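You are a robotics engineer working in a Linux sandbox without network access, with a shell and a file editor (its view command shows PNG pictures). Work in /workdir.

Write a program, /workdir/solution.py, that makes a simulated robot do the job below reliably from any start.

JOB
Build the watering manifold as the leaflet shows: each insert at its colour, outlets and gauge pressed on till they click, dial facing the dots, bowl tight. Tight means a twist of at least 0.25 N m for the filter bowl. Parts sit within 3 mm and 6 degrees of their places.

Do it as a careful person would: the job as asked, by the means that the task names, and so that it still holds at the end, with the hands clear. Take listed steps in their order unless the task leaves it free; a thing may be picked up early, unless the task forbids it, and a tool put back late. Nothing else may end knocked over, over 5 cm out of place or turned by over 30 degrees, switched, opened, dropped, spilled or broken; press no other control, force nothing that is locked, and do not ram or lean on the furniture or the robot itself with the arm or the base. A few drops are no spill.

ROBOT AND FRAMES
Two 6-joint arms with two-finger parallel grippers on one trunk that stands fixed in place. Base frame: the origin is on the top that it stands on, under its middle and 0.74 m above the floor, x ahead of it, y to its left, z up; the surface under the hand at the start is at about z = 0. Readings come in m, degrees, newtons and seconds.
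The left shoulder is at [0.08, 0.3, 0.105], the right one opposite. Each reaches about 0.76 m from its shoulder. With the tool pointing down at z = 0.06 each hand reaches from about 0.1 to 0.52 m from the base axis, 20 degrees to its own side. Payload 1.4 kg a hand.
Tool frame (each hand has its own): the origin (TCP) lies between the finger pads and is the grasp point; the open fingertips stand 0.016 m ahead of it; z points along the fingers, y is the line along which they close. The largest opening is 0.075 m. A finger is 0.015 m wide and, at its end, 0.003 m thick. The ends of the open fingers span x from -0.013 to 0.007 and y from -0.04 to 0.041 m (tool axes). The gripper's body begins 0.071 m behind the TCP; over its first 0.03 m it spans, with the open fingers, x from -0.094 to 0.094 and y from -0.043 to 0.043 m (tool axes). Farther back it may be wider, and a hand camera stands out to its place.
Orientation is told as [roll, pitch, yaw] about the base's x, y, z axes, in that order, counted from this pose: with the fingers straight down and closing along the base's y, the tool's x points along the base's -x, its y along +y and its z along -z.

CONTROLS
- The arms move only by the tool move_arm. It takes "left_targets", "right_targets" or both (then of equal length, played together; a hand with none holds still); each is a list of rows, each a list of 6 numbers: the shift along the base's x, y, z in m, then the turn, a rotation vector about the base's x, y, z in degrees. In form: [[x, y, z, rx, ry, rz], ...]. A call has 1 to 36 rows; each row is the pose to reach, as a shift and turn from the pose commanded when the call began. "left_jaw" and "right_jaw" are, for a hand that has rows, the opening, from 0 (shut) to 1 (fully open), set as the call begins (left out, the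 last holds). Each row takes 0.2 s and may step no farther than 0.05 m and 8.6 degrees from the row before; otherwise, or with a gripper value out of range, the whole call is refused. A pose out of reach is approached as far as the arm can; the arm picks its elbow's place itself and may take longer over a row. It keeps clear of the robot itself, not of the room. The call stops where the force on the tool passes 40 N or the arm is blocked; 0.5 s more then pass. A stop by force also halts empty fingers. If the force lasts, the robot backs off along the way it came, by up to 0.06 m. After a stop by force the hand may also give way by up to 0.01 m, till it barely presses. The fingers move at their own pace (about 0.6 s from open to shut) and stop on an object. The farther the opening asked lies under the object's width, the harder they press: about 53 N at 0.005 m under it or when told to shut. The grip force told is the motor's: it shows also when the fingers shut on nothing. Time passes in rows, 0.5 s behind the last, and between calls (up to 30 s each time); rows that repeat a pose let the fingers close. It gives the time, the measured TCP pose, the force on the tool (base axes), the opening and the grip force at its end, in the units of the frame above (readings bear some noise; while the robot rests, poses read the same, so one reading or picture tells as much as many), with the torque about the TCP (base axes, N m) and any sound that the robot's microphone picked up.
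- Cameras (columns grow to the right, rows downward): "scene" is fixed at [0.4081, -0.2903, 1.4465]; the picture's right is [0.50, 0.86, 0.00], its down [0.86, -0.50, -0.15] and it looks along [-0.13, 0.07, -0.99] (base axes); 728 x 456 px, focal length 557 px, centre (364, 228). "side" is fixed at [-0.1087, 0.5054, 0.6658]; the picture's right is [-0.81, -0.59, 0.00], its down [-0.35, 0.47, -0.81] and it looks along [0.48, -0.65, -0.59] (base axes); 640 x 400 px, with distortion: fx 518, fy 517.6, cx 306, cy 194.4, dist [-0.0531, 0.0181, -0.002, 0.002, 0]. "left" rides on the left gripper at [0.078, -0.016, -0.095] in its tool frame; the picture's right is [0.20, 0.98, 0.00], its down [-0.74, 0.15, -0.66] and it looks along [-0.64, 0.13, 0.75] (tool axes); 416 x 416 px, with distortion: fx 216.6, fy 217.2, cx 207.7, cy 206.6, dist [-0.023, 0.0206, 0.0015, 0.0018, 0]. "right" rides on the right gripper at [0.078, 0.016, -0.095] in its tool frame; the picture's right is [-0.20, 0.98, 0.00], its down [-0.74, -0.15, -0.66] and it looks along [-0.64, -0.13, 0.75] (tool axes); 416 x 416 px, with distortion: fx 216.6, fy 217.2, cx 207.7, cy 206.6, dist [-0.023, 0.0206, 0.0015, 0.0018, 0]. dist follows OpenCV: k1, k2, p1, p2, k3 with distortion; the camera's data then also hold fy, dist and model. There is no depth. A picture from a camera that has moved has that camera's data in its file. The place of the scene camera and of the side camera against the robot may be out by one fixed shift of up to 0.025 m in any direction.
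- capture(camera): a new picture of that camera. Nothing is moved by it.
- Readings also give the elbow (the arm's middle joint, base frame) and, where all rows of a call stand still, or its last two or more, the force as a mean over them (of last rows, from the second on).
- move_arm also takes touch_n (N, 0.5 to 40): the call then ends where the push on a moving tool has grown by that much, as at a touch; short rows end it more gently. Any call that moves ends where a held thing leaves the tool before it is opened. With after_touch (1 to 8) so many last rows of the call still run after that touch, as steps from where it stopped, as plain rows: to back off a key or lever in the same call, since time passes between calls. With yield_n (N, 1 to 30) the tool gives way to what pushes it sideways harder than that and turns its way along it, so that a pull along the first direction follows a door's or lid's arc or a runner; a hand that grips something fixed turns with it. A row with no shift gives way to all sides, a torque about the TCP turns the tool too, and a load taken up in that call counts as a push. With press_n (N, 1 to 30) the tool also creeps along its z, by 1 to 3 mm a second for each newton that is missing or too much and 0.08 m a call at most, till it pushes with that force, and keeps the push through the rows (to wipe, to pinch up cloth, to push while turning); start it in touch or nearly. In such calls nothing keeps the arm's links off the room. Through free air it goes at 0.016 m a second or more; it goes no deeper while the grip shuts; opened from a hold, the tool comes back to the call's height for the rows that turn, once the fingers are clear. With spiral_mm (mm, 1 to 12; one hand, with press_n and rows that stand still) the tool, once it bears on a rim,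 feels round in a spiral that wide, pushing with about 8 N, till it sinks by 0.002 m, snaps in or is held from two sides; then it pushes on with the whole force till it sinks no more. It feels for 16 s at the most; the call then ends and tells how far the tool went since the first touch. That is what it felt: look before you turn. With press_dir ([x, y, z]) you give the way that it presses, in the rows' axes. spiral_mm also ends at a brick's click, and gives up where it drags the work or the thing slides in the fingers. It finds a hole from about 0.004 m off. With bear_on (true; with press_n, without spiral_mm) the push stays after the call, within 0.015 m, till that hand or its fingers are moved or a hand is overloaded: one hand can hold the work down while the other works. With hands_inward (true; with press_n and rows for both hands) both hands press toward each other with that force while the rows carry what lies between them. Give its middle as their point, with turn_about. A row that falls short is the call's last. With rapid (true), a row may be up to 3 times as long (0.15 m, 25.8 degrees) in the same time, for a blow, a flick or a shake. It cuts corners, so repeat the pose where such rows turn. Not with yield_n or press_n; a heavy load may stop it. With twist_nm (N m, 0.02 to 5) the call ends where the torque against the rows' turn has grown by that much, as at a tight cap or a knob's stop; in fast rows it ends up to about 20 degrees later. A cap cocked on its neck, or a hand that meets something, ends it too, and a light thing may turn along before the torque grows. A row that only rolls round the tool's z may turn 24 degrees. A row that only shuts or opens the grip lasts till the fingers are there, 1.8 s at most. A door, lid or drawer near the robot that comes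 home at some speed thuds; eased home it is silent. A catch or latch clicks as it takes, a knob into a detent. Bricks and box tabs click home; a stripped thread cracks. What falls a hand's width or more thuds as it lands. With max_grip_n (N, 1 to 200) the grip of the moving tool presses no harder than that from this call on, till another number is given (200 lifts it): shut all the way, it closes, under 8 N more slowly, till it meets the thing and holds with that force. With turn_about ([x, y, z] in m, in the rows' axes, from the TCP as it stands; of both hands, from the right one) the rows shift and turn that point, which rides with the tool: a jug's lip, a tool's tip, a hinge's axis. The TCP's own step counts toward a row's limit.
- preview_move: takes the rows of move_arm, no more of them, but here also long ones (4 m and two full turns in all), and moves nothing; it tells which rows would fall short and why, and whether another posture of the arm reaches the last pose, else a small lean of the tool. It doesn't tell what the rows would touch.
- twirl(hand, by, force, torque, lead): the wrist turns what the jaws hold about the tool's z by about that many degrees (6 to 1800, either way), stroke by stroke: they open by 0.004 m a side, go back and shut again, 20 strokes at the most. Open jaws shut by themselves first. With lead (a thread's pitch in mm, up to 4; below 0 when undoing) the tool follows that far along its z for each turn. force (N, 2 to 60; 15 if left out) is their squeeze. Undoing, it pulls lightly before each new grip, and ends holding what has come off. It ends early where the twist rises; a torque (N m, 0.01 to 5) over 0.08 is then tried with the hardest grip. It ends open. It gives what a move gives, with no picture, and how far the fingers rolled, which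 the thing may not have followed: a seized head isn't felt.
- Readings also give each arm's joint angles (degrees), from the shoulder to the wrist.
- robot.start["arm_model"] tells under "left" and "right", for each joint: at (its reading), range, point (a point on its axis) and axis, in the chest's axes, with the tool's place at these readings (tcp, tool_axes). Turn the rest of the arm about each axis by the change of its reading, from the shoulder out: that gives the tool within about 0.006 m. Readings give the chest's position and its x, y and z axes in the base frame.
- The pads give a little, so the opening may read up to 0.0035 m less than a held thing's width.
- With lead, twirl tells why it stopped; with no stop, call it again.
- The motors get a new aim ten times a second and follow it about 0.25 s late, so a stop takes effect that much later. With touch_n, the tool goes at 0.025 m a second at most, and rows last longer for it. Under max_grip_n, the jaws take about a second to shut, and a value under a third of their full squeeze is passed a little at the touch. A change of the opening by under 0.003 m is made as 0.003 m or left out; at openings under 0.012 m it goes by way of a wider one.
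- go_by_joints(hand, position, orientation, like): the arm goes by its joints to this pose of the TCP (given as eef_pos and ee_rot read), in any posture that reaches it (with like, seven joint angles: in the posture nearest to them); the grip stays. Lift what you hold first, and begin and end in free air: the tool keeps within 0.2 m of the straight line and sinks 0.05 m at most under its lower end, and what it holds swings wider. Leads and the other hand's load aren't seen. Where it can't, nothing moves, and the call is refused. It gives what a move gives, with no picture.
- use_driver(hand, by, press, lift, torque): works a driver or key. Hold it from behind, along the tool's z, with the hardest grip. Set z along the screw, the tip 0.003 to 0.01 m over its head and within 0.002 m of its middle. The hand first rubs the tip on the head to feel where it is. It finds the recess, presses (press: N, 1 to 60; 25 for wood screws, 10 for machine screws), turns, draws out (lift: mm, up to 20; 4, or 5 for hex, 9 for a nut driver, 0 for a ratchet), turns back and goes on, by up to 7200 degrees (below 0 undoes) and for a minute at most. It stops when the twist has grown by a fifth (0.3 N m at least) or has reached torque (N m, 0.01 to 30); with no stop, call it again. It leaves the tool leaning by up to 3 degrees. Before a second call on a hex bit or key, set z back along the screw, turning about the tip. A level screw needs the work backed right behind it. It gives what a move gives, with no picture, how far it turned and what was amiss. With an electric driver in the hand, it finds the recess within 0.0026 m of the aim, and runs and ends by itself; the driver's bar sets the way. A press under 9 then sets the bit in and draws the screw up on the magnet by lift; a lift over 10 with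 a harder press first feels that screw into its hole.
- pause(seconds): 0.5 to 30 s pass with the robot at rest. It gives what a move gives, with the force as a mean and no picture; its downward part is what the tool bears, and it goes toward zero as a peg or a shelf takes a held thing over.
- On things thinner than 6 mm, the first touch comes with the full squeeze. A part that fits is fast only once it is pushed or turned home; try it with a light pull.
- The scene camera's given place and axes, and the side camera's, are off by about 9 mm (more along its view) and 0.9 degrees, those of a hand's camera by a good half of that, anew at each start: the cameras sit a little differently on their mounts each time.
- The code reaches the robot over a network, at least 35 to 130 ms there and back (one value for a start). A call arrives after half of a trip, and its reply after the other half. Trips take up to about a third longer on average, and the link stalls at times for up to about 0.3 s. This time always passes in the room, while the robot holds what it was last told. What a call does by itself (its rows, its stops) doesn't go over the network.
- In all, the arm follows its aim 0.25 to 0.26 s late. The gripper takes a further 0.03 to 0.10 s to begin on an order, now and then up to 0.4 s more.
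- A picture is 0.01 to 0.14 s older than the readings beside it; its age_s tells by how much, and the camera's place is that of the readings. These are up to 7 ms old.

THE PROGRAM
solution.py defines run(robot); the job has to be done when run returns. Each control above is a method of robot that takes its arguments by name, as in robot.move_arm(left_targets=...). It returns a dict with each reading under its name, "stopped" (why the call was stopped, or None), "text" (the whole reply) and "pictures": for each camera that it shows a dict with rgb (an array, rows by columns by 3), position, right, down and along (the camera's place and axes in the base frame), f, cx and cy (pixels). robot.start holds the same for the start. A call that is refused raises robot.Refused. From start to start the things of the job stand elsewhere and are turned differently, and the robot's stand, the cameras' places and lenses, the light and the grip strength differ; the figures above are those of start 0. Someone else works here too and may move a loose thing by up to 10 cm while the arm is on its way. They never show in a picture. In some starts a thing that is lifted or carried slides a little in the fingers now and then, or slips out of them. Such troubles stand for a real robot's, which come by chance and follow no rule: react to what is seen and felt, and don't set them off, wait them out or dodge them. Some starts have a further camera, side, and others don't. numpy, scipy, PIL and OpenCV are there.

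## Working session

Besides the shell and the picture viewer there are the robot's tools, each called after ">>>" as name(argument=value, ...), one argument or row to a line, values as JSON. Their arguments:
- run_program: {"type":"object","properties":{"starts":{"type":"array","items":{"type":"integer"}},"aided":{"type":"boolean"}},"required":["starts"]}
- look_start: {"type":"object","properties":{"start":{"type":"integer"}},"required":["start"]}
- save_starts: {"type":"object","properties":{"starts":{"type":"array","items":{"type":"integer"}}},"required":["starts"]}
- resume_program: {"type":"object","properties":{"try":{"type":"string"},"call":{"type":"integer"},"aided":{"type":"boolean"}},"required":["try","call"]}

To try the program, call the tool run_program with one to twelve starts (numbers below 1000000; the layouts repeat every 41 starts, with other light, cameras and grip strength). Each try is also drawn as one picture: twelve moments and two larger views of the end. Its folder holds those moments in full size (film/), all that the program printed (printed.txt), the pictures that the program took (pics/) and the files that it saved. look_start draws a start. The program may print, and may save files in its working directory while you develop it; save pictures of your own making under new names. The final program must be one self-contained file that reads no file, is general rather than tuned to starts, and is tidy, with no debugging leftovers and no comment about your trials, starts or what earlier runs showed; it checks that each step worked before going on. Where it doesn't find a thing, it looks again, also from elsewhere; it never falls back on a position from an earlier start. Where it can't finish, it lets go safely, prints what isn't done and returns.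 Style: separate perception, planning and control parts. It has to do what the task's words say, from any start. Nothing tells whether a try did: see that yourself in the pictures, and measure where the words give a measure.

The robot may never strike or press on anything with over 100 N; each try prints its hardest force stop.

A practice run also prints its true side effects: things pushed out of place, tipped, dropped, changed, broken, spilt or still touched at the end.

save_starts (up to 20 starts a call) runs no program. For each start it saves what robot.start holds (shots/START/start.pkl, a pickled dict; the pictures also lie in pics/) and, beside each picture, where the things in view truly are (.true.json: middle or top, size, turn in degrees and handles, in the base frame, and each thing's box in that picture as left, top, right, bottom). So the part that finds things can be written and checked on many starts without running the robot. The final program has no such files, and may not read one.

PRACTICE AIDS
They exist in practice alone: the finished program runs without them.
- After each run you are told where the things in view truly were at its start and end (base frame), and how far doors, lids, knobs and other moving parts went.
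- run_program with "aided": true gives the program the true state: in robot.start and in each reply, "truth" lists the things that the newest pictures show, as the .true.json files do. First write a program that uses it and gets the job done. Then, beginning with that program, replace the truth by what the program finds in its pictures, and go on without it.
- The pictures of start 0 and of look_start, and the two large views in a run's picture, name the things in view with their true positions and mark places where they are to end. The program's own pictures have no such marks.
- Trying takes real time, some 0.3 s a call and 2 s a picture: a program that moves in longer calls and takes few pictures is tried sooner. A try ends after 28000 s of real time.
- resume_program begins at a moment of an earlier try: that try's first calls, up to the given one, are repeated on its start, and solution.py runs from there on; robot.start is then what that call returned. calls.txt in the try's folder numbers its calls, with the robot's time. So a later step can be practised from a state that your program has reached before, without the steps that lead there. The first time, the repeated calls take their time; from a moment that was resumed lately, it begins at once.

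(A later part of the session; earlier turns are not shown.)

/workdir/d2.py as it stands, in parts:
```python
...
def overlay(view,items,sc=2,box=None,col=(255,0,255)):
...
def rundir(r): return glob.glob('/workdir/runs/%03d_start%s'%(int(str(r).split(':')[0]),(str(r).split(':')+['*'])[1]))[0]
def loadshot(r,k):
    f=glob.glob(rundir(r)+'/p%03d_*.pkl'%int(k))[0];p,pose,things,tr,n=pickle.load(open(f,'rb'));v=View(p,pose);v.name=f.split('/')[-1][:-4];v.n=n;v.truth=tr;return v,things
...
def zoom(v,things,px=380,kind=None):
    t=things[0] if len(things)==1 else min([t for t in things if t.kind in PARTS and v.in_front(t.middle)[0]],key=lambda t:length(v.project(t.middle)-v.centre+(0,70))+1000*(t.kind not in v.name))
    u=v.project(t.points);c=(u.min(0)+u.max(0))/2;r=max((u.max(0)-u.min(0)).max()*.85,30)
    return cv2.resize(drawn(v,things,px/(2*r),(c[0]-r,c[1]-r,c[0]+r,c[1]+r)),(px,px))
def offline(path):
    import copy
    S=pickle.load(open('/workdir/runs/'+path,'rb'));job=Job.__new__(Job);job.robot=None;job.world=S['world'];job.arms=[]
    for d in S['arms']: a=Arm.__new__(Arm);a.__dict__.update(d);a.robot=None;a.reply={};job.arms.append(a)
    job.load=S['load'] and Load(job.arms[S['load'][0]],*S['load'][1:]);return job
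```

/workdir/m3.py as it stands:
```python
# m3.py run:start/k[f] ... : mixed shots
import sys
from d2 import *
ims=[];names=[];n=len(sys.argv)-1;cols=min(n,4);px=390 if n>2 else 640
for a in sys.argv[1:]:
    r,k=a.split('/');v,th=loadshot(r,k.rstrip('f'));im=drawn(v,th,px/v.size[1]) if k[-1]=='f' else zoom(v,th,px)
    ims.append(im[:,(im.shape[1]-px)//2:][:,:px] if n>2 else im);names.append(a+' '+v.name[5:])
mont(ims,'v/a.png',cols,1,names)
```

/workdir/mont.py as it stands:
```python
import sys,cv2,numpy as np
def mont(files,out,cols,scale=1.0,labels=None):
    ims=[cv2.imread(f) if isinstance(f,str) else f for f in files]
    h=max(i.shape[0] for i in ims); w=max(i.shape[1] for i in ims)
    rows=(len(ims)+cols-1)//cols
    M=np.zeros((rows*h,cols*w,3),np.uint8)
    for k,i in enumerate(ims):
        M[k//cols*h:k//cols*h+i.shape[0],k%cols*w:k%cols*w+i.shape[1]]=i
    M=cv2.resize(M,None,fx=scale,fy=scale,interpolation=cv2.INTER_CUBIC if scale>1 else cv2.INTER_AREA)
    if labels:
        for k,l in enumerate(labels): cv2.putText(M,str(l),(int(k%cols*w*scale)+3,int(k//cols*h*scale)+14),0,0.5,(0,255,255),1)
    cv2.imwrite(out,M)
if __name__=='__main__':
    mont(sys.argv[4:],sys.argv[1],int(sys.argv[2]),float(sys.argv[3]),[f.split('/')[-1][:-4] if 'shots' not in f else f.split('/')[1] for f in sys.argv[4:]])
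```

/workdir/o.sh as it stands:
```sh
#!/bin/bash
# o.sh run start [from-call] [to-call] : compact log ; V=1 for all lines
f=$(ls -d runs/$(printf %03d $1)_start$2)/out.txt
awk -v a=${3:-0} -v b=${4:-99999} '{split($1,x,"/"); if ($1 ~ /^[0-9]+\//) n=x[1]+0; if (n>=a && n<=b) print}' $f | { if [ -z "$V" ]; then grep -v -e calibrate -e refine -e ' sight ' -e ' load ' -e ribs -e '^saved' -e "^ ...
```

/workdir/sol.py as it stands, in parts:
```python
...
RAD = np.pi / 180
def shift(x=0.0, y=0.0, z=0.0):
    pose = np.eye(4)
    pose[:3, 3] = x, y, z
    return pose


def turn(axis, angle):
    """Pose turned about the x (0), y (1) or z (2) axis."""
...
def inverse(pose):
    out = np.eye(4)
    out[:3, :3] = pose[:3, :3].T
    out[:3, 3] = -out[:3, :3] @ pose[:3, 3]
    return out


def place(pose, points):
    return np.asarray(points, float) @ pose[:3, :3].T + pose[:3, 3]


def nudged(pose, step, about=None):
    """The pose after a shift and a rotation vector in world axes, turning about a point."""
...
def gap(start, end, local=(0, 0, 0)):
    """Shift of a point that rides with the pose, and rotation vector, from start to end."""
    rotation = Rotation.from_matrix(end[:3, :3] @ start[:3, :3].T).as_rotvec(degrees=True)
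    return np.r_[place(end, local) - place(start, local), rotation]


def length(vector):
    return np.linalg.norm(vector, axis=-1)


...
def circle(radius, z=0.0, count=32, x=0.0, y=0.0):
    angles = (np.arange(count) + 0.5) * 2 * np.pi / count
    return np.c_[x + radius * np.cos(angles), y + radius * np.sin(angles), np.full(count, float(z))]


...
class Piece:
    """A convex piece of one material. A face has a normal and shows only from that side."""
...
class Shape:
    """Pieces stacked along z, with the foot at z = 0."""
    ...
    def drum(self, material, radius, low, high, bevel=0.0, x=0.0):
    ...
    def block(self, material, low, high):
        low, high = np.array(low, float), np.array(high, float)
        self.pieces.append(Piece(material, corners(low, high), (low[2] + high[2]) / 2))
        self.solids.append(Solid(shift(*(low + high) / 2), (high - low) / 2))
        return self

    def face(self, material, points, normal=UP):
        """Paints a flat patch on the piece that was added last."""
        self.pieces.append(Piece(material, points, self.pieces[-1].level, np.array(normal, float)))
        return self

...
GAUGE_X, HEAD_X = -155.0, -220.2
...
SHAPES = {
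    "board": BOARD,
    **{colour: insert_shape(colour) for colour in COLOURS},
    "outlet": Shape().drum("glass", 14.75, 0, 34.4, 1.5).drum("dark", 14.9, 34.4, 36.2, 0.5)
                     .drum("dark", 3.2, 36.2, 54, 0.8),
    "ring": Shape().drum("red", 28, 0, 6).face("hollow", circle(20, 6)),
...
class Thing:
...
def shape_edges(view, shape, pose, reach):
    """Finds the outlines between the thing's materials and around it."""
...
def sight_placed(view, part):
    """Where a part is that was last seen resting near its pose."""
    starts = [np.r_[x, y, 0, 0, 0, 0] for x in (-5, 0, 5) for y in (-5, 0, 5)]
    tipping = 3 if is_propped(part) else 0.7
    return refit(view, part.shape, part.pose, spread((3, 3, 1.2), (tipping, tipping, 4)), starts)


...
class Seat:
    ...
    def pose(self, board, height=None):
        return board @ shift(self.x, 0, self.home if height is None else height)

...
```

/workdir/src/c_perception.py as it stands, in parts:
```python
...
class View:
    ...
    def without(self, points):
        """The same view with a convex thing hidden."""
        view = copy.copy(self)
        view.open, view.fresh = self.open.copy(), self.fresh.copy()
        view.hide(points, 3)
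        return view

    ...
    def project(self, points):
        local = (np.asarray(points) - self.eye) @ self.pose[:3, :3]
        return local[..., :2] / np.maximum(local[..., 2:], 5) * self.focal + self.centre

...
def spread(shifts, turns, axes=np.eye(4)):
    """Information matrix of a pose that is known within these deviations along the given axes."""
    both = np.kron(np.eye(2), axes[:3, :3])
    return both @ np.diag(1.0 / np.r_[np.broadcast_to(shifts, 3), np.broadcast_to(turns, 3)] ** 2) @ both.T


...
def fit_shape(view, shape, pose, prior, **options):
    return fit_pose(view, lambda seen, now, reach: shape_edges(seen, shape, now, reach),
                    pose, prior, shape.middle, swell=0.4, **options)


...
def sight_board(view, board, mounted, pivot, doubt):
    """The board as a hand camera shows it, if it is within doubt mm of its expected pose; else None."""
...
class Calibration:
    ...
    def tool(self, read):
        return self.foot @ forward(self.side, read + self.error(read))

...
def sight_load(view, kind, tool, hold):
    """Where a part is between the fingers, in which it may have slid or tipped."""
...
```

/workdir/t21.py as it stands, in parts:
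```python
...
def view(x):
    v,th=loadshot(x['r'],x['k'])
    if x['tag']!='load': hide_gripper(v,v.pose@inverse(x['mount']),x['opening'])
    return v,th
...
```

```bash
cd /workdir; V=1 ./o.sh 28 19 | awk '/===== gauge/{f=1} f' | head -24; echo; V=1 ./o.sh 28 25 | awk '/===== gauge/{f=1} f' | grep -v -e refine -e dial| head -60
```

```text
751/1033s ===== gauge
754/1040s refine holder [456.7 -230.5 11.] lean 0 0 False 69 0.784
754/1040s refine holder [456.3 -230.5 10.9] lean 0 0 False 69 0.784
754/1040s dial -0.974 0.0025109607
754/1040s refine gauge [526.9 -272 9.8] lean 90 90 False 111 0.75
754/1040s refine gauge [527.8 -273.8 17.2] lean 67 67 False 33 0.236
754/1040s refine gauge [525.1 -288.8 33.1] lean 0 0 False 20 0.167
754/1040s dial -0.974 0.0025103649
754/1040s refine gauge [526.8 -270.7 9.8] lean 90 90 False 112 0.762
754/1040s fetch [527.1 -270.7 9.6] 90 13.4 ((r 70 90) (r -58 0) (r -24 0)) [-43.3 0 25.4] 57
759/1049s pregrasp [1 3.6 -0.1 -0.8 0.3 0.] 63 0.5
768/1058s gripped 42.9 [0.9 1 0.7 0.2 -0.5 -2.1] [2.4 0.4 2.6]
771/1061s load [5.7 0.7 -5.6 -0.7 1 -0.7] 81 0.596 42.9
gauge: there is no place for it
771/1061s SETBACK there is no place for it
gauge: there is no place for it
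772/1066s SETBACK there is no place for it
gauge: there is no place for it
773/1071s SETBACK there is no place for it
gauge: there is no place for it
774/1076s SETBACK there is no place for it
gauge: there is no place for it
775/1081s SETBACK there is no place for it
gauge: there is no place for it

805/1076s ===== gauge
809/1084s fetch [502.7 -95.3 10.3] 89.9 13.2 ((r -110 90) (r -58 0) (r -24 0)) [41.3 0 -5.4] 57
814/1093s pregrasp [0.9 -1.7 0.9 -0.4 -0.2 0.6] 98 0.616
821/1100s gripped 43 [0.1 -0.4 0.4 0 -0.3 -1.2] [1.2 0.8 -0.3]
824/1102s load [0.1 -0.2 -0.6 0.7 0.5 0.3] 81 0.5 43
824/1102s deliver 12.7 ((r -111 90) (r -58 0) (r -24 0))
827/1111s load [0.1 0.1 -0.7 0.1 0.3 -0.] 93 0.567 43
833/1116s set down [0 -0.1 0.6 -0.3 0.1 -0.4] [-0.8 1.1 1.5]
835/1118s fetch [150 -520 9.8] 90 8.49 ((r -58 0) (r -24 0)) [39.2 0 36.3] 57
839/1124s pregrasp [1 1.6 -2.2 0 -0.1 0.4] 101 0.727
844/1129s gripped 43 [0.3 0.2 0.2 0 0.1 -0.] [0.6 2.2 0.]
847/1132s load [0 0.3 -1.1 0.7 -2.3 0.2] 116 0.707 43
847/1132s deliver 8.02 ((r -56 0) (r -24 0))
850/1139s load [-1.6 -0.2 -0.1 -0.3 2.5 0.8] 114 0.655 43
854/1143s set down [0.4 0.8 0.2 0.1 -0.3 0.2] [1 0.8 0.3]
856/1145s fetch [330.6 -218.5 80.1] 0 3.35 ((r -24 0)) [17.3 0 51.1] 33
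861/1154s pregrasp [-0.1 -0.6 0.4 0 0.1 1.8] 45 0.292
gauge: it isn't where it was seen
861/1154s SETBACK it isn't where it was seen
867/1160s sight (130 1 [-0.7 0.6 0.7 -0.1 -0.4 0.1])
867/1160s verify gauge [1.7 -2.6 3.2 2.8 -5.8 -163.7] 76 0.585 ((gauge [342 -220 80.] 0 111))
870/1165s sight (182 0.897 [-0.1 -0.5 0.9 0.2 -0.7 -0.1])
870/1165s verify gauge [-0.1 -0.7 2.5 1.3 -2.9 -166.5] 63 0.504 ((gauge [342 -220 80.] 0 111))
870/1165s fetch [331 -217.8 79.6] 2.15 16.1 ((r -42 0) (r 0 0)) [31.1 0 45.9] 57
874/1176s pregrasp [-4.1 -1 1.4 -0.1 -0.2 6.2] 77 0.546
880/1181s gripped 42.7 [-0.5 0.3 -0.4 -0.1 0 -0.] [1 0.1 0.5]
883/1184s load [0.2 -0.1 3 -0.2 3.2 0.2] 106 0.697 42.7
883/1184s deliver 12.5 ((r -45 0) (r 0 0))
887/1196s load [0.5 -0.3 2.6 0.5 2.5 0.] 106 0.693 42.7
892/1201s set down [0.2 0 9.2 0.4 0.1 -0.2] [0.3 -0.8 2.3]
894/1203s fetch [330.4 -218.4 80.1] 0 7.36 ((r 0 0)) [1 0 57.5] 51
898/1217s pregrasp [4.1 -1.3 0.1 0.1 0 2.1] 11 0.0786
gauge: it isn't where it was seen
898/1217s SETBACK it isn't where it was seen
904/1225s sight (33 1 [-0.4 1.4 0.7 -0.5 0.1 0.1])
904/1225s verify gauge [0.5 -0.1 -3.3 -0.8 0.3 166.6] 10 0.0662 ()
907/1230s sight (190 0.918 [0.2 -0.9 0.9 0.2 -0.3 -0.1])
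907/1230s verify gauge [-0.4 8.7 6.5 5.5 -17.9 155.1] 16 0.174 ()
913/1242s fetch [189.2 -183.6 10.3] 89.8 10.9 ((r 110 90) (r -58 0)) [-43.3 0 -5.4] 57
918/1255s pregrasp [0.4 -1.9 0.6 0 -0.2 -0.1] 98 0.541
921/1259s gripped 43 [-0.3 -0.3 0.2 -0.2 0.1 -0.1] [-0.2 -1 1.9]
924/1261s load [4.5 0.8 -5 1.2 1.3 1.1] 123 0.562 43
gauge: there is no place for it
924/1261s SETBACK there is no place for it
gauge: there is no place for it
925/1266s SETBACK there is no place for it
gauge: there is no place for it
926/1271s SETBACK there is no place for it
gauge: there is no place for it
927/1276s SETBACK there is no place for it
gauge: there is no place for it
928/1280s SETBACK there is no place for it
gauge: there is no place for it
929/1285s SETBACK there is no place for it
gauge: there is no place for it
930/1289s SETBACK there is no place for it
gauge: there is no place for it
931/1293s SETBACK there is no place for it
gauge: there is no place for it
932/1297s SETBACK there is no place for it
```

```bash
cd /workdir; cat > /tmp/g.py <<'E'
from t21 import *
ims=[];names=[]
for r,k,sl in(('28:19',115,(5.7,.7,-5.6,-.7,1,-.7)),('28:25',144,(4.5,.8,-5,1.2,1.3,1.1))):
    x=[x for x in D if x['r']==r and x['k']==k][0];v,th=view(x);t=x['g'][0];tool=v.pose@inverse(x['mount']);hold=inverse(tool)@t.pose
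    anchor=nudged(hold,-np.array(sl),place(hold,SHAPES['gauge'].middle))
    f=sight_load(v,'gauge',tool,anchor);print(x['tag'],gap(anchor,inverse(tool)@f.pose,SHAPES['gauge'].middle),f.share,f.support,place(f.pose,(0,0,34.5))-x['c'])
    f0=fit_shape(v,SHAPES['gauge'],tool@anchor,spread((1.2,.4,1.2),(1,2,1),tool),reaches=(5,3,2,2));print(gap(anchor,inverse(tool)@f0.pose,SHAPES['gauge'].middle),f0.share,f0.support)
    ims+=[zoom(v,[Thing('gauge',tool@anchor)]),zoom(v,[Thing('gauge',f.pose)])];names+=['anchor','fit']
mont(ims,'v/a.png',4,1,names)
E
./py /tmp/g.py
```

```text
load [ 0.6   0.22 -0.04 -0.52 -0.11 -0.7 ] 0.7782258064516129 96.5 [ 2.14  3.15 -0.66]
[ 0.6   0.22 -0.04 -0.52 -0.11 -0.7 ] 0.7782258064516129 96.5
load [ 0.55  0.41 -1.55  1.03 -2.71  0.79] 0.6275187104202649 109.0 [-0.96 -3.05  2.3 ]
[ 0.55  0.41 -1.55  1.03 -2.71  0.79] 0.6275187104202649 109.0
```

View /workdir/v/a.png

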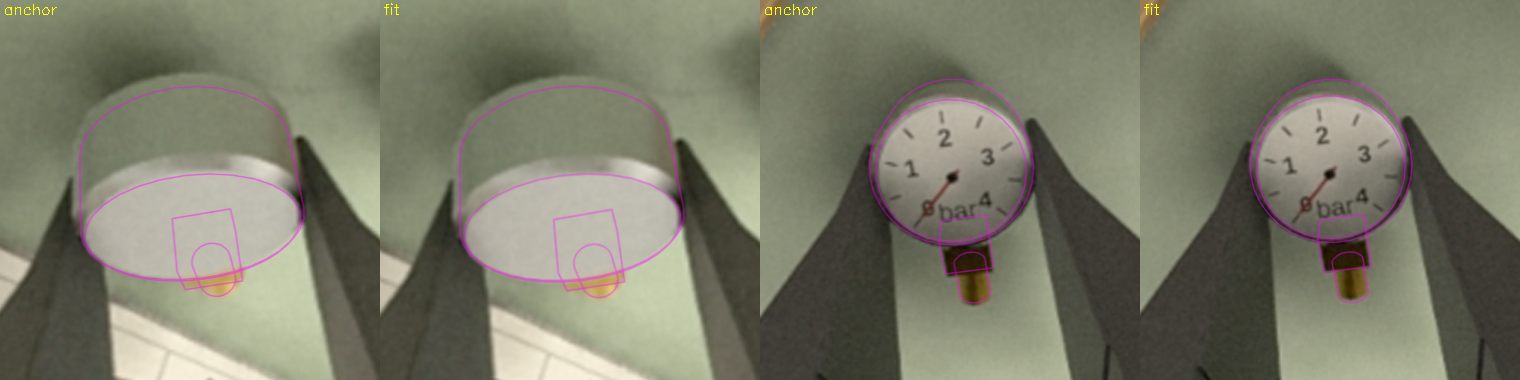

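```bash
cd /workdir; cp sol.py sol_t22.py; cat > t22.py <<'E'
# tune gauge dims
import sys,pickle,numpy as np
from t21 import *
P0=dict(R=21.8,b0=1.2,b1=1.2,lo=-10,hi=10,wr=19.8,wz=10.4,br=21,bz=-9.5,bh=7,bl=13.3,sr=4.8,bd=7)
def shape(p):
    s=Shape().drum("brass",p['sr'],0,13.3,0.8).block("brass",(-p['bh'],-p['bd'],p['bl']),(p['bh'],p['bd'],24))
    dial=shift(z=45)@turn(0,90)
    pts=np.vstack([circle(p['R'],p['lo']+p['b0']),circle(p['R']-p['b0'],p['lo']),circle(p['R'],p['hi']-p['b1']),circle(p['R']-p['b1'],p['hi'])])
    s.pieces.append(Piece("case",place(dial,pts),45));s.face("white",place(dial,circle(p['wr'],p['wz'])),(0,-1,0))
    return s.face("back",place(dial,circle(p['br'],p['bz'])),(0,1,0))
S=[]
for x in D:
    if x['g'] and 'search' not in x['tag'] and not(x['r']=='26:2' and x['k']>126) and x['c'] is not None and length(x['g'][0].middle-x['c'])<9:
        v,th=view(x);t=x['g'][0];f=sight_placed(v,t)
        if f.share>.5: S.append((v,f.pose,t.sunk))
S=S[::2];print(len(S),flush=True)
def score(p):
    s=shape(p);o=[]
    for v,P,sunk in S:
        sh=Shape(s.pieces[1:]) if sunk else s
        f=fit_shape(v,sh,P,spread(2,2),reaches=(3,2));e=shape_edges(v,sh,f.pose,2);o.append((e.weights*np.exp(-(e.offsets/.7)**2)).sum()/len(e.weights))
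    return np.mean(o)
p=dict(P0);best=score(p);print(best,flush=True)
for step in(.6,.6,.3):
    for k in p:
        for d in(step,-step):
            q={**p,k:p[k]+d*(.5 if k in('R','sr','bh','bd') else 1)}
            if min(q['b0'],q['b1'])<0: continue
            s=score(q)
            if s>best+.0005: p,best=q,s;break
    print(best,{k:round(v,2) for k,v in p.items()},flush=True)
E
nohup ./py t22.py > /tmp/t22.txt 2>&1 &
V=1 ./o.sh 28 36 | awk '/===== seal/{f=1} f' | grep -v -e refine -e dial| head -40; V=1 ./o.sh 28 1 | awk '/===== seal/{f=1} /===== filter/{f=0} f' | grep -v -e refine -e dial| head -40
```

```text
598/823s ===== seal ring
602/829s fetch [241.3 -73.6 10.9] 0.109 2.96 ((r 0 0)) [0 -23.7 19.] 21.5
606/834s pregrasp [1.1 0.7 -0.9 -0.2 -0.2 -0.1] 158 0.908
612/839s gripped 8 [-1.1 -0.7 1.9 -0.1 0.1 -0.2] [0.4 0 2.8]
615/842s load [0 -0.1 0.5 0.5 0.3 -0.1] 133 0.643 8
615/842s deliver 2.55 ((r 0 0))
619/847s load [0.2 -0.1 0.4 0 -0.1 -0.] 145 0.7 8
619/847s sight (81 0.89 [-0.3 0.6 -0.4 0 -0.1 -0.])
621/848s load [0.2 -0.1 0.4 0.2 0 -0.] 143 0.691 8
621/848s sight (81 0.89 [-0.1 0 0.1 0 -0.1 0.])
625/851s load [0.2 -0.2 0.6 0.2 -0.2 0.] 147 0.71 8
625/851s sight (79 0.888 [0.4 -0.8 0 0 0.1 -0.1])
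626/851s aligned [0.3 -0.1 -0.4 0.1 -0.3 0.]
627/852s lowered [1.1 -1.4 15.8] [1 0.3 0.9]
632/856s sight (106 0.876 [0 -0.5 -0.3 0 0.5 -0.])
632/856s verify seal ring [0.2 -1 11.1 10.8 1.9 -0.9] 141 0.815 ((ring [341 -155 55.] 17 -118))
635/860s sight (51 0.879 [0 0.2 0.1 -0.1 -0.2 0.3])
635/860s verify seal ring [0.4 -0.2 9.9 15.1 7.8 2.] 160 0.829 ((ring [341 -155 55.] 17 -118))
638/864s sight (178 0.904 [0.4 -0.9 0.7 0.1 -0.2 0.])
638/864s verify seal ring [0 0.1 9.1 13.8 5.5 0.1] 184 0.934 ((ring [341 -155 55.] 17 -118))
638/864s fetch [343.7 -154 54.] 14.9 7.05 ((r 0 0)) [0 23.7 19.] 15.5
642/872s pregrasp [0.5 -1.8 1.8 2.2 -1.6 0.3] 157 0.84
645/875s gripped 0 [0.3 -0.4 1.7 0 -0.1 -0.1] [-0.5 0.1 0.9]
seal ring: the fingers didn't get hold of it
646/876s SETBACK the fingers didn't get hold of it
650/882s ribs 0.042831387 0.013369777
650/882s ribs 0.031240316 0.059196375
650/882s ribs 0.055131618 0.023314135
650/882s fetch [344.7 -155.6 56.1] 17.1 5.43 ((r 0 0)) [0 -23.7 19.] 21.5
655/892s pregrasp [-1.3 2.1 -1.1 -1.4 1.6 -0.3] 161 0.936
661/898s gripped 0 [-0.4 1.3 2.8 0.2 0.4 0.2] [-0.1 -0.2 2.2]
seal ring: the fingers didn't get hold of it
662/898s SETBACK the fingers didn't get hold of it
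666/904s ribs 0.0 0.049377725
666/904s ribs 0.05508449 0.02234783
666/904s ribs 0.0 0.048859943
666/904s fetch [343.2 -153.5 55.1] 14.9 5.96 ((r 0 0)) [0 -23.7 19.] 21.5
670/909s pregrasp [0.5 -0.1 -0.8 -0.6 1 -0.8] 163 0.931
676/914s gripped 0 [0.1 0.8 3.6 0.4 0 0.1] [-0.7 -1 7.]
seal ring: the fingers didn't get hold of it
568/687s ===== seal ring
572/693s fetch [226.6 -56.3 10.6] 0.0273 2.93 ((r 0 0)) [0 -23.7 19.] 21.5
576/699s pregrasp [0.6 -0.2 0.3 0.1 -0.4 -0.3] 155 0.852
580/703s gripped 7.9 [0.4 -0.4 1 -0.1 -0.1 0.1] [-0.4 -0.2 3.8]
583/706s load [-0.7 0.5 -0.1 0.9 0.5 -0.1] 123 0.583 7.9
583/706s deliver 2.79 ((r -1 0))
586/710s load [-0.7 0.4 0 0.5 0.1 -0.1] 140 0.664 7.9
586/710s sight (69 0.841 [0 -0.1 0.2 0 -0.1 -0.])
588/711s load [-0.6 0.4 -0.1 0.5 0 -0.] 140 0.664 7.9
588/711s sight (71 0.866 [-0.1 0 0 0 0 0.1])
592/714s load [-0.7 0.4 0.1 0.5 -0.2 -0.1] 143 0.678 7.9
592/714s sight (67 0.838 [0.1 -0.2 0.6 0 0 -0.1])
592/714s aligned [0.1 -0.1 -0.6 0 -0.3 0.2]
593/715s lowered [0.8 -1.1 16.3] [0.6 0.7 0.8]
598/719s sight (106 0.922 [0 -0.5 0.9 -0.1 0.4 -0.])
598/719s verify seal ring [-0.1 -1 9.9 10.2 3.2 -0.3] 169 0.918 ((ring [342 -155 53.] 15 -110))
601/723s sight (51 0.911 [-0.1 -0.3 0.1 -0.2 -0.2 0.2])
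601/723s verify seal ring [1.1 -1.1 8.9 12.9 7.1 -3.8] 175 0.907 ((ring [342 -155 53.] 15 -110))
604/728s sight (207 0.799 [0.1 -0.7 1 0.1 0.1 -0.2])
604/728s verify seal ring [-0.4 0 7.6 13 5.5 0.9] 168 0.87 ((ring [342 -155 53.] 15 -110))
seal ring: the hand can't get at it
604/728s SETBACK the hand can't get at it
seal ring: the hand can't get at it
608/734s SETBACK the hand can't get at it
612/740s fetch [327.4 -152.8 53.8] 14.1 7.22 ((r 0 0)) [0 23.7 19.] 15.5
617/752s pregrasp [0.8 -2.7 0.6 2.1 -0.1 0.7] 165 0.859
624/758s gripped 0 [-0.7 0.5 3.2 0.1 -0.2 -0.] [-3.1 0 4.5]
seal ring: the fingers didn't get hold of it
625/759s SETBACK the fingers didn't get hold of it
629/764s ribs 0.027612902 0.00431232
629/764s fetch [328.5 -154.9 55.] 15.1 5.95 ((r 0 0)) [0 -23.7 19.] 21.5
633/774s pregrasp [-1.7 2.6 -0.9 -1.7 -1 -0.] 155 0.847
640/780s gripped 0 [0 -0.4 3.3 0.1 -0.3 -0.] [-3.2 -1.9 7.]
seal ring: the fingers didn't get hold of it
641/781s SETBACK the fingers didn't get hold of it
645/786s fetch [327.4 -152.8 54.4] 15 6.44 ((r 0 0)) [0 -23.7 19.] 21.5
650/793s pregrasp [0 -0.3 0.1 0.8 0 0.4] 155 0.876
656/798s gripped 0 [0.5 -0.3 2.7 0.2 -0.2 0.] [-2.2 -2.8 6.5]
seal ring: the fingers didn't get hold of it
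657/799s SETBACK the fingers didn't get hold of it
```

```bash
cd /workdir; ./o.sh 28 1 657 760 | grep -v SETB | head -24; for s in 0 2 13 16 19 25 31 8 23; do V=1 ./o.sh 28 $s | awk '/===== seal/{f=1} /===== filter/{f=0} f' | grep -e lowered -e aligned| tr '\n' ' '; echo; done;  cat /tmp/t22.txt
```

```text
661/804s fetch [327.6 -152.9 54.8] 15.2 6.18 ((r 0 0)) [0 -23.7 19.] 21.5
665/810s pregrasp [0 -0.3 -0.5 0.3 1 1.4] 154 0.87
672/816s gripped 0 [-0.4 0.3 3.1 0.1 -0.1 0.1] [-3.2 -2.3 6.1]
seal ring: the fingers didn't get hold of it
674/818s ===== seal ring
677/822s fetch [327.4 -153 54.6] 14.3 6.3 ((r 0 0)) [0 -23.7 19.] 21.5
681/827s pregrasp [-0.1 -0.1 -0.1 0.8 0.3 -0.6] 155 0.871
687/833s gripped 0 [1 0.2 3 0.3 0 0.2] [-2 -1.6 7.8]
seal ring: the fingers didn't get hold of it
692/839s fetch [327.3 -152.6 54.5] 14.3 6.31 ((r 0 0)) [0 -23.7 19.] 21.5
696/844s pregrasp [0.1 -0.5 0 0.1 0 0.9] 157 0.872
704/851s gripped 0 [1 0.7 3 0.2 -0.4 0.1] [0.2 -0.3 1.3]
seal ring: the fingers didn't get hold of it
seal ring: it isn't where it was seen
718/872s verify seal ring [-0.6 -0.2 0.4 0.6 -0.2 -1.8] 122 0.652 ((ring [343 -155 45.] 0 -111))
718/872s ===== filter screen
721/877s fetch [425.4 59.7 35.] 0.152 2.64 ((r -24 0)) [21.8 0 61.2] 37
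726/885s pregrasp [1.6 -0.3 2.5 -0.3 -0.1 0.1] 145 0.901
734/893s gripped 23.2 [0.3 -0.4 -1.5 0 -0.2 -0.2] [-0.2 -0.6 0.2]
737/896s deliver 2.66 ((r -25 0))
754/912s lowered [0 -0.6 -0.3] [0 0.3 5.5]
757/914s fastened [0.3 -0.9 -0.2]
566/745s aligned [0.4 0.2 0.8 -0.2 0.2 0.1] 567/746s lowered [0.5 0.2 13.5] [1.6 1.1 1.8] 
733/1016s aligned [0.7 0.6 0.6 0.1 -0.5 0.2] 734/1017s lowered [0.4 -2.4 17.3] [-0.2 0.7 0.7] 
769/1146s aligned [-0.4 -0.1 -0.6 -0.4 0.3 -0.] 770/1148s lowered [1 -1.1 15.] [-0.1 1.2 1.6] 
567/785s aligned [0.2 -0.5 0.3 0 0.1 -0.1] 568/786s lowered [0.9 -0.1 14.1] [1.7 0.7 1.3] 
548/750s aligned [-0.4 0 0.1 0.2 -0.1 0.1] 549/751s lowered [0.1 -0.6 16.] [0.6 0 1.1] 
585/786s aligned [0.1 -0.2 -0.8 0 -0.1 -0.2] 586/788s lowered [0.7 -1.5 15.8] [2.7 1.5 2.4] 
513/674s aligned [-0.3 -0.4 -0.6 -0.3 0.3 0.] 514/675s lowered [0.6 -0.9 15.] [2.8 2.1 3.4] 
599/826s aligned [0.5 -0.1 -0.5 0.5 -0.2 0.2] 600/827s lowered [1.4 -1.9 15.9] [-0.6 -0.6 -0.3] 
639/911s aligned [-0.3 0.5 1.9 -0.2 0.1 0.1] 640/912s lowered [-0.3 -0.4 15.2] [1.7 1.6 1.] 
67
0.4743967747012127
```

```bash
cd /workdir; ls runs/028_start36 | grep -a -e verify -e load | grep jpg | tail -12 | tr '\n' ' '; k=$(ls runs/028_start36 | grep -a verify | grep jpg | tail -3 | cut -c2-4); set -- $k; python3 m3.py 28:36/$(( 10#$1 - 1 )) 28:36/$1 28:36/$2 28:36/$3
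```

```text
p090_load.jpg p091_load.jpg p092_load.jpg p093_load.jpg p094_verify.jpg p097_load.jpg p098_load.jpg p099_load.jpg p100_load.jpg p101_verify.jpg p102_verify.jpg p103_verify.jpg 
```

View /workdir/v/a.png

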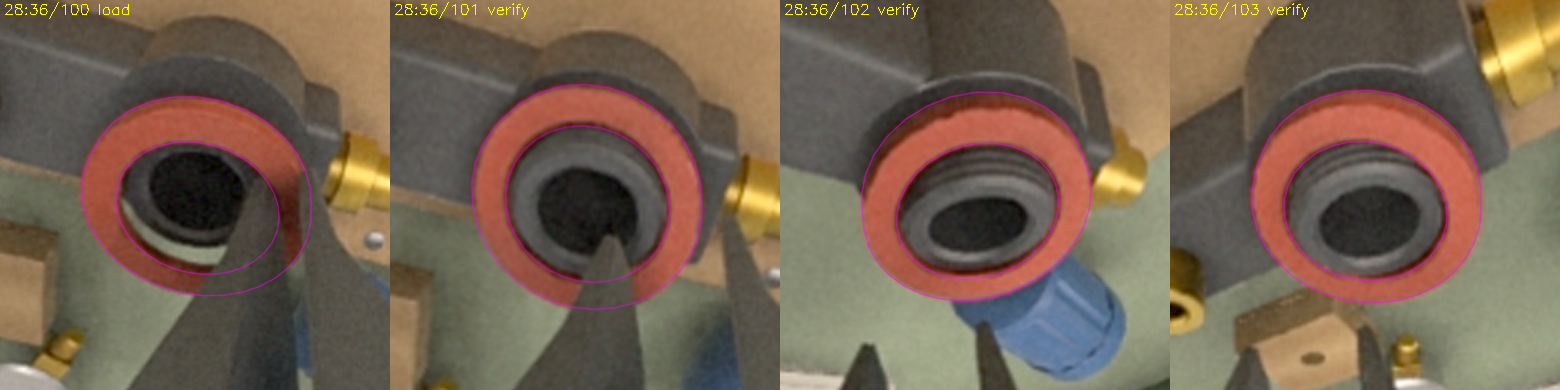

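```bash
cd /workdir; for s in 0 2 13 16 19 25 31 8 23 1; do echo == $s; V=1 ./o.sh 28 $s | awk '/===== filter screen/{f=1} /===== filter bowl/{f=0} f' | grep -e lowered -e aligned -e fastened -e deliver -e ' load' | cut -d' ' -f2- | tail -n +2| cut -c1-46 | tr '\n' '|'; echo; done;  cat /tmp/t22.txt
```

```text
== 0
deliver 2.26 ((r -12 0))|load [-0.3 -0.3 -0.2 0.1 0.8 -0.] 117 0.75 23.|load [-0.4 -0.2 0 0.3 0.7 -0.1] 123 0.794 23.4|load [-0.3 -0.3 -0.1 0.2 0.6 -0.1] 120 0.769 2|aligned [0.1 0.3 0.6 0.3 -0.2 -0.1]|lowered [0.1 0.5 12.1] [0.6 0.6 1.4]|load [-0.3 -0.2 -0.1 0.2 0.4 -0.1] 104 0.667 2|fastened [-0.1 0.2 12.4]|
== 2
deliver 2.25 ((r -12 0))|load [-0.6 0 -0.1 -0.3 0.1 0.] 131 0.775 23.4|load [-0.6 0.1 -0.2 -0.3 0.1 0.] 134 0.788 23.|load [-0.6 0 -0.1 -0.4 0.1 0.1] 132 0.786 23.4|aligned [0 -0.1 -0.1 0.3 0 -0.]|lowered [0.3 0.3 0.3] [1.6 -0.3 7.7]|load [0.5 0.3 -0.5 -0.9 2.6 0.2] 104 0.605 23.|fastened [0.9 -2.7 0.4]|
== 13
deliver 2.23 ((r -11 0))|load [-0.3 -0.6 -1 0.2 -0.4 -0.] 131 0.804 23.|load [-0.4 -0.6 -0.9 0.1 -0.4 -0.] 133 0.811 2|load [-0.4 -0.6 -0.8 0.1 -0.3 0.] 128 0.79 23.|aligned [0.5 0.1 0.7 0.2 -0.1 -0.2]|lowered [-0.2 0.3 17.4] [0.7 1.4 0.7]|load [-0.2 -0.6 -1.1 0.1 -0.3 0.] 122 0.735 23|fastened [0.2 -0.1 18.2]|deliver 2.22 ((r -12 0))|load [-0.4 -0.6 -0.9 0.1 -0.3 0.] 130 0.802 23|load [-0.3 -0.6 -1 0 -0.4 0.] 131 0.809 23.2|load [-0.4 -0.6 -0.9 0.1 -0.5 0.] 129 0.796 23|aligned [0.2 0.2 0.9 0.2 -0.4 -0.]|lowered [-0.2 0.3 17.4] [-0.9 0 1.6]|load [-0.3 -0.6 -1 0.1 -0.4 0.] 129 0.796 23.2|fastened [-0.1 0 17.8]|deliver 2.22 ((r -12 0))|load [-0.4 -0.6 -0.9 0.1 -0.3 0.] 131 0.799 23|load [-0.4 -0.6 -0.9 0.1 -0.3 0.] 134 0.817 23|load [-0.4 -0.6 -0.8 0.1 -0.2 0.] 129 0.796 23|aligned [-0.1 0 0.3 0 -0.1 0.]|lowered [-1.9 1.5 18.7] [1.9 0.9 5.]|load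 [-0.4 -0.6 -0.9 0.2 -0.3 0.] 131 0.809 23|fastened [-2.1 1.8 18.7]|deliver 5.75 ((r -12 0) (r -12 0))|load [-0.5 -0.6 -0.9 0.2 -0.5 -0.1] 131 0.804 |load [-0.8 -0.6 -2.2 -0.2 0.2 0.] 139 0.853 23|deliver 2.24 ((r -12 0))|load [-0.7 -0.5 -2.1 -0.3 0.4 0.1] 141 0.86 23|load [-0.8 -0.5 -2 -0.3 0.4 0.1] 133 0.811 23.|load [-0.8 -0.5 -2.2 -0.3 0.2 0.1] 135 0.823 2|aligned [-0.5 -0.2 -0.2 0.1 -0.1 0.1]|lowered [0.4 0 -0.1] [2.8 1.6 3.8]|load [0.4 -0.3 -2.2 -0.8 3.5 0.3] 104 0.619 23|fastened [1.3 -2.5 -0.6]|
== 16
deliver 2.23 ((r -12 0))|load [-0.1 0.1 0.2 -0.4 0.4 0.] 124 0.8 23.6|load [-0.1 0.1 0.2 -0.5 0.3 0.1] 126 0.813 23.|load [-0.1 0.1 0.2 -0.6 0.2 0.1] 125 0.801 23.|aligned [0.5 0.2 0.3 0 -0.2 -0.1]|lowered [0.1 0 0.3] [1.4 1 5.6]|load [1.2 0.3 -0.1 -0.9 3.4 0.2] 97 0.614 23.6|fastened [1.2 -3.1 0.2]|
== 19
deliver 2.25 ((r -12 0))|load [-0.3 0.4 -0.5 -0.7 0.6 0.2] 138 0.841 23|load [-0.3 0.4 -0.5 -0.8 0.5 0.1] 144 0.878 23|load [-0.4 0.4 -0.5 -0.7 0.4 0.1] 138 0.841 23|aligned [0.4 -0.3 0.5 0.1 -0.3 0.1]|lowered [0.8 -0.4 -0.3] [1.6 0.5 5.1]|load [1.2 0.6 -1.1 -0.9 4.2 0.3] 100 0.588 23.|fastened [2 -3.8 -0.2]|
== 25
deliver 2.22 ((r -12 0))|load [0.9 0.1 0.6 0.1 0.8 0.] 133 0.831 23.5|load [1 0.1 0.5 0.1 0.7 -0.] 137 0.862 23.5|load [0.9 0.1 0.6 0.2 0.7 -0.] 138 0.873 23.5|aligned [-0.1 0.5 0.5 0 -0.3 -0.]|lowered [0.3 -0.3 -0.2] [2.4 1.2 5.8]|load [0.9 0.1 0.4 0.1 0.5 -0.] 98 0.613 23.5|fastened [0.2 0.3 -0.]|
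== 31
deliver 2.64 ((r -24 0))|load [-1.1 -0.3 -0.6 -0.6 0.9 0.3] 141 0.779 2|load [-1.1 -0.3 -0.8 -0.6 0.8 0.3] 138 0.767 2|load [-1.1 -0.3 -0.6 -0.8 1.1 0.4] 133 0.743 2|aligned [-0.1 -0.1 0.2 0 0.3 -0.1]|lowered [-1.1 1.6 -0.9] [1.3 -0.6 6.8]|load [1.2 0.1 -2.1 -1.2 5.9 0.6] 108 0.581 23.|fastened [2.1 -3 -0.4]|
== 8
deliver 2.22 ((r -12 0))|load [1.4 -0.1 0 -0.3 0.4 0.1] 135 0.828 23.7|load [1.4 -0.1 -0.1 -0.3 0.4 0.1] 139 0.853 23|load [1.4 -0.1 -0.1 -0.2 0.4 0.1] 139 0.853 23|aligned [0 0.4 0 0 -0.3 0.2]|lowered [-1 -0.4 16.5] [2.4 0.8 4.4]|load [1.6 -0.1 -0.2 -0.4 0.8 0.1] 133 0.806 23|fastened [-0.4 -0.7 17.2]|deliver 2.24 ((r -13 0))|load [1.4 -0.1 0.1 -0.3 0.5 0.1] 134 0.822 23.|load [1.4 -0.1 -0.1 -0.2 0.4 0.1] 139 0.853 23|load [1.5 -0.1 -0.2 -0.3 0.2 0.1] 143 0.877 23|aligned [-0.6 0.1 -0.1 -0.1 0.1 0.]|lowered [0 0 0.3] [1 0.6 6.4]|load [2.5 -0.1 -0.3 -0.4 3.4 0.] 107 0.641 23.|fastened [1 -2.3 0.1]|
== 23
deliver 2.25 ((r -12 0))|load [0.4 -0.3 0 0.4 0.4 -0.1] 136 0.824 23.2|load [0.4 -0.3 0.1 0.4 0.3 -0.1] 137 0.83 23.2|load [0.4 -0.2 -0.1 0.4 0.4 -0.1] 138 0.836 23|aligned [0.2 -0.2 1.6 0.1 -0.1 0.]|lowered [-1.1 1.4 18.] [0.2 -0.4 1.9]|load [0.4 -0.2 0 0.4 0.3 -0.1] 142 0.866 23.2|fastened [-1.4 1.8 19.]|deliver 2.25 ((r -12 0))|load [0.4 -0.2 0 0.3 0.4 -0.1] 138 0.841 23.2|load [0.5 -0.2 0 0.4 0.3 -0.1] 135 0.823 23.2|load [0.4 -0.2 -0.1 0.4 0.1 -0.1] 132 0.805 23|aligned [0.1 0.3 0 0.3 -0.3 0.1]|lowered [-0.1 -0.3 0.2] [0.7 0.7 3.1]|load [0.6 0 -0.1 -0.2 0.6 0.1] 85 0.512 23.2|fastened [-0.1 -1.1 0.8]|
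== 1
deliver 2.66 ((r -25 0))|load [1.6 0.4 1.8 -0.6 0.7 0.2] 158 0.883 23.2|load [1.6 0.4 1.7 -0.6 0.6 0.3] 159 0.888 23.2|load [1.6 0.4 1.7 -0.6 0.6 0.3] 155 0.866 23.2|aligned [0 0.5 -0.1 -0.1 0 0.2]|lowered [0 -0.6 -0.3] [0 0.3 5.5]|load [1.9 0.4 1.5 -0.6 1.4 0.3] 116 0.655 23.2|fastened [0.3 -0.9 -0.2]|
67
0.4743967747012127
0.492041176239852 {'R': 21.5, 'b0': 1.2, 'b1': 1.8, 'lo': -9.4, 'hi': 9.4, 'wr': 19.8, 'wz': 9.8, 'br': 21.6, 'bz': -9.5, 'bh': 7, 'bl': 13.3, 'sr': 4.8, 'bd': 7}
0.492041176239852 {'R': 21.5, 'b0': 1.2, 'b1': 1.8, 'lo': -9.4, 'hi': 9.4, 'wr': 19.8, 'wz': 9.8, 'br': 21.6, 'bz': -9.5, 'bh': 7, 'bl': 13.3, 'sr': 4.8, 'bd': 7}
0.49393966897529606 {'R': 21.5, 'b0': 1.2, 'b1': 1.8, 'lo': -9.4, 'hi': 9.4, 'wr': 19.8, 'wz': 9.8, 'br': 21.6, 'bz': -9.5, 'bh': 6.85, 'bl': 13.3, 'sr': 4.95, 'bd': 7}
```

```bash
cd /workdir; cat > /tmp/g.py <<'E'
from d2 import *
ims=[];names=[]
for r,n in(('28:13',[4,8,12]),('28:8',[4]),('28:23',[4]),('28:0',[4]),('28:16',[3]),('28:25',[3])):
    K=[]
    for f in sorted(glob.glob(rundir(r)+'/p*load.pkl')):
        k=int(f.split('/')[-1][1:4]);th=pickle.load(open(f,'rb'))[2]
        if th[0].kind=='screen':K.append(k)
    job=offline(rundir(r).split('/')[-1]+'/state_prep.pkl')
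    for i in n:
        v,th=loadshot(r,K[i]);t=th[0];u=v.project(t.pose[:3,3]);R=42;box=(u[0]-R,u[1]-R,u[0]+R,u[1]+R)
        b=sight_board(v.without(t.points),job.world.board,[],place(job.world.board,(HEAD_X,0,50)),2.5).pose
        hole=Shape([Piece('dark',circle(13.3,59.23,x=HEAD_X),0)]);foot=Shape([Piece('dark',circle(12,0),0)])
        ims.append(overlay(v,[(hole,b),(foot,t.pose)],390/(2*R),box)[:389,:389]);names.append(f'{r}/{K[i]}')
        print(r,K[i],place(inverse(b),t.pose[:3,3])-(HEAD_X,0,59.5),(inverse(b)@t.pose)[:2,2]/RAD,[(np.array(x['centre'])*1000,x['tilt']) for x in v.truth if x['name'] in('filter screen','seal ring')])
mont(ims,'v/a.png',4,1,names)
E
./py /tmp/g.py
```

```text
28:13 137 [ 0.23 -0.17  0.86] [ 0.24 -0.35] [(array([343., -55.,  94.]), 0), (array([341., -56.,  45.]), 0)]
28:13 141 [-0.06 -0.01  0.43] [-0.1 -0.1] [(array([343., -54.,  94.]), 0), (array([341., -56.,  45.]), 0)]
28:13 145 [-2.13  1.85  1.21] [ 0.5 -0.7] [(array([344., -53.,  95.]), 1), (array([341., -56.,  45.]), 0)]
28:8 105 [-0.46 -0.63 -0.39] [-0.07  0.11] [(array([ 342., -154.,   94.]), 0), (array([ 341., -156.,   45.]), 0)]
28:23 112 [-1.38  1.88  1.45] [ 0.41 -0.56] [(array([344., -53.,  96.]), 1), (array([342., -55.,  45.]), 0)]
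28:0 103 [-0.12  0.34 -5.29] [ 0.5  -0.28] [(array([342., -55.,  89.]), 0), (array([341., -55.,  45.]), 0)]
28:16 108 [ 0.58 -1.44  3.31] [ 0.03 -0.1 ] [(array([ 341., -155.,   97.]), 1), (array([ 341., -155.,   45.]), 0)]
28:25 108 [ 0.72 -2.75  3.63] [-0.03 -0.19] [(array([ 339., -156.,   98.]), 0), (array([ 342., -155.,   45.]), 0)]
```

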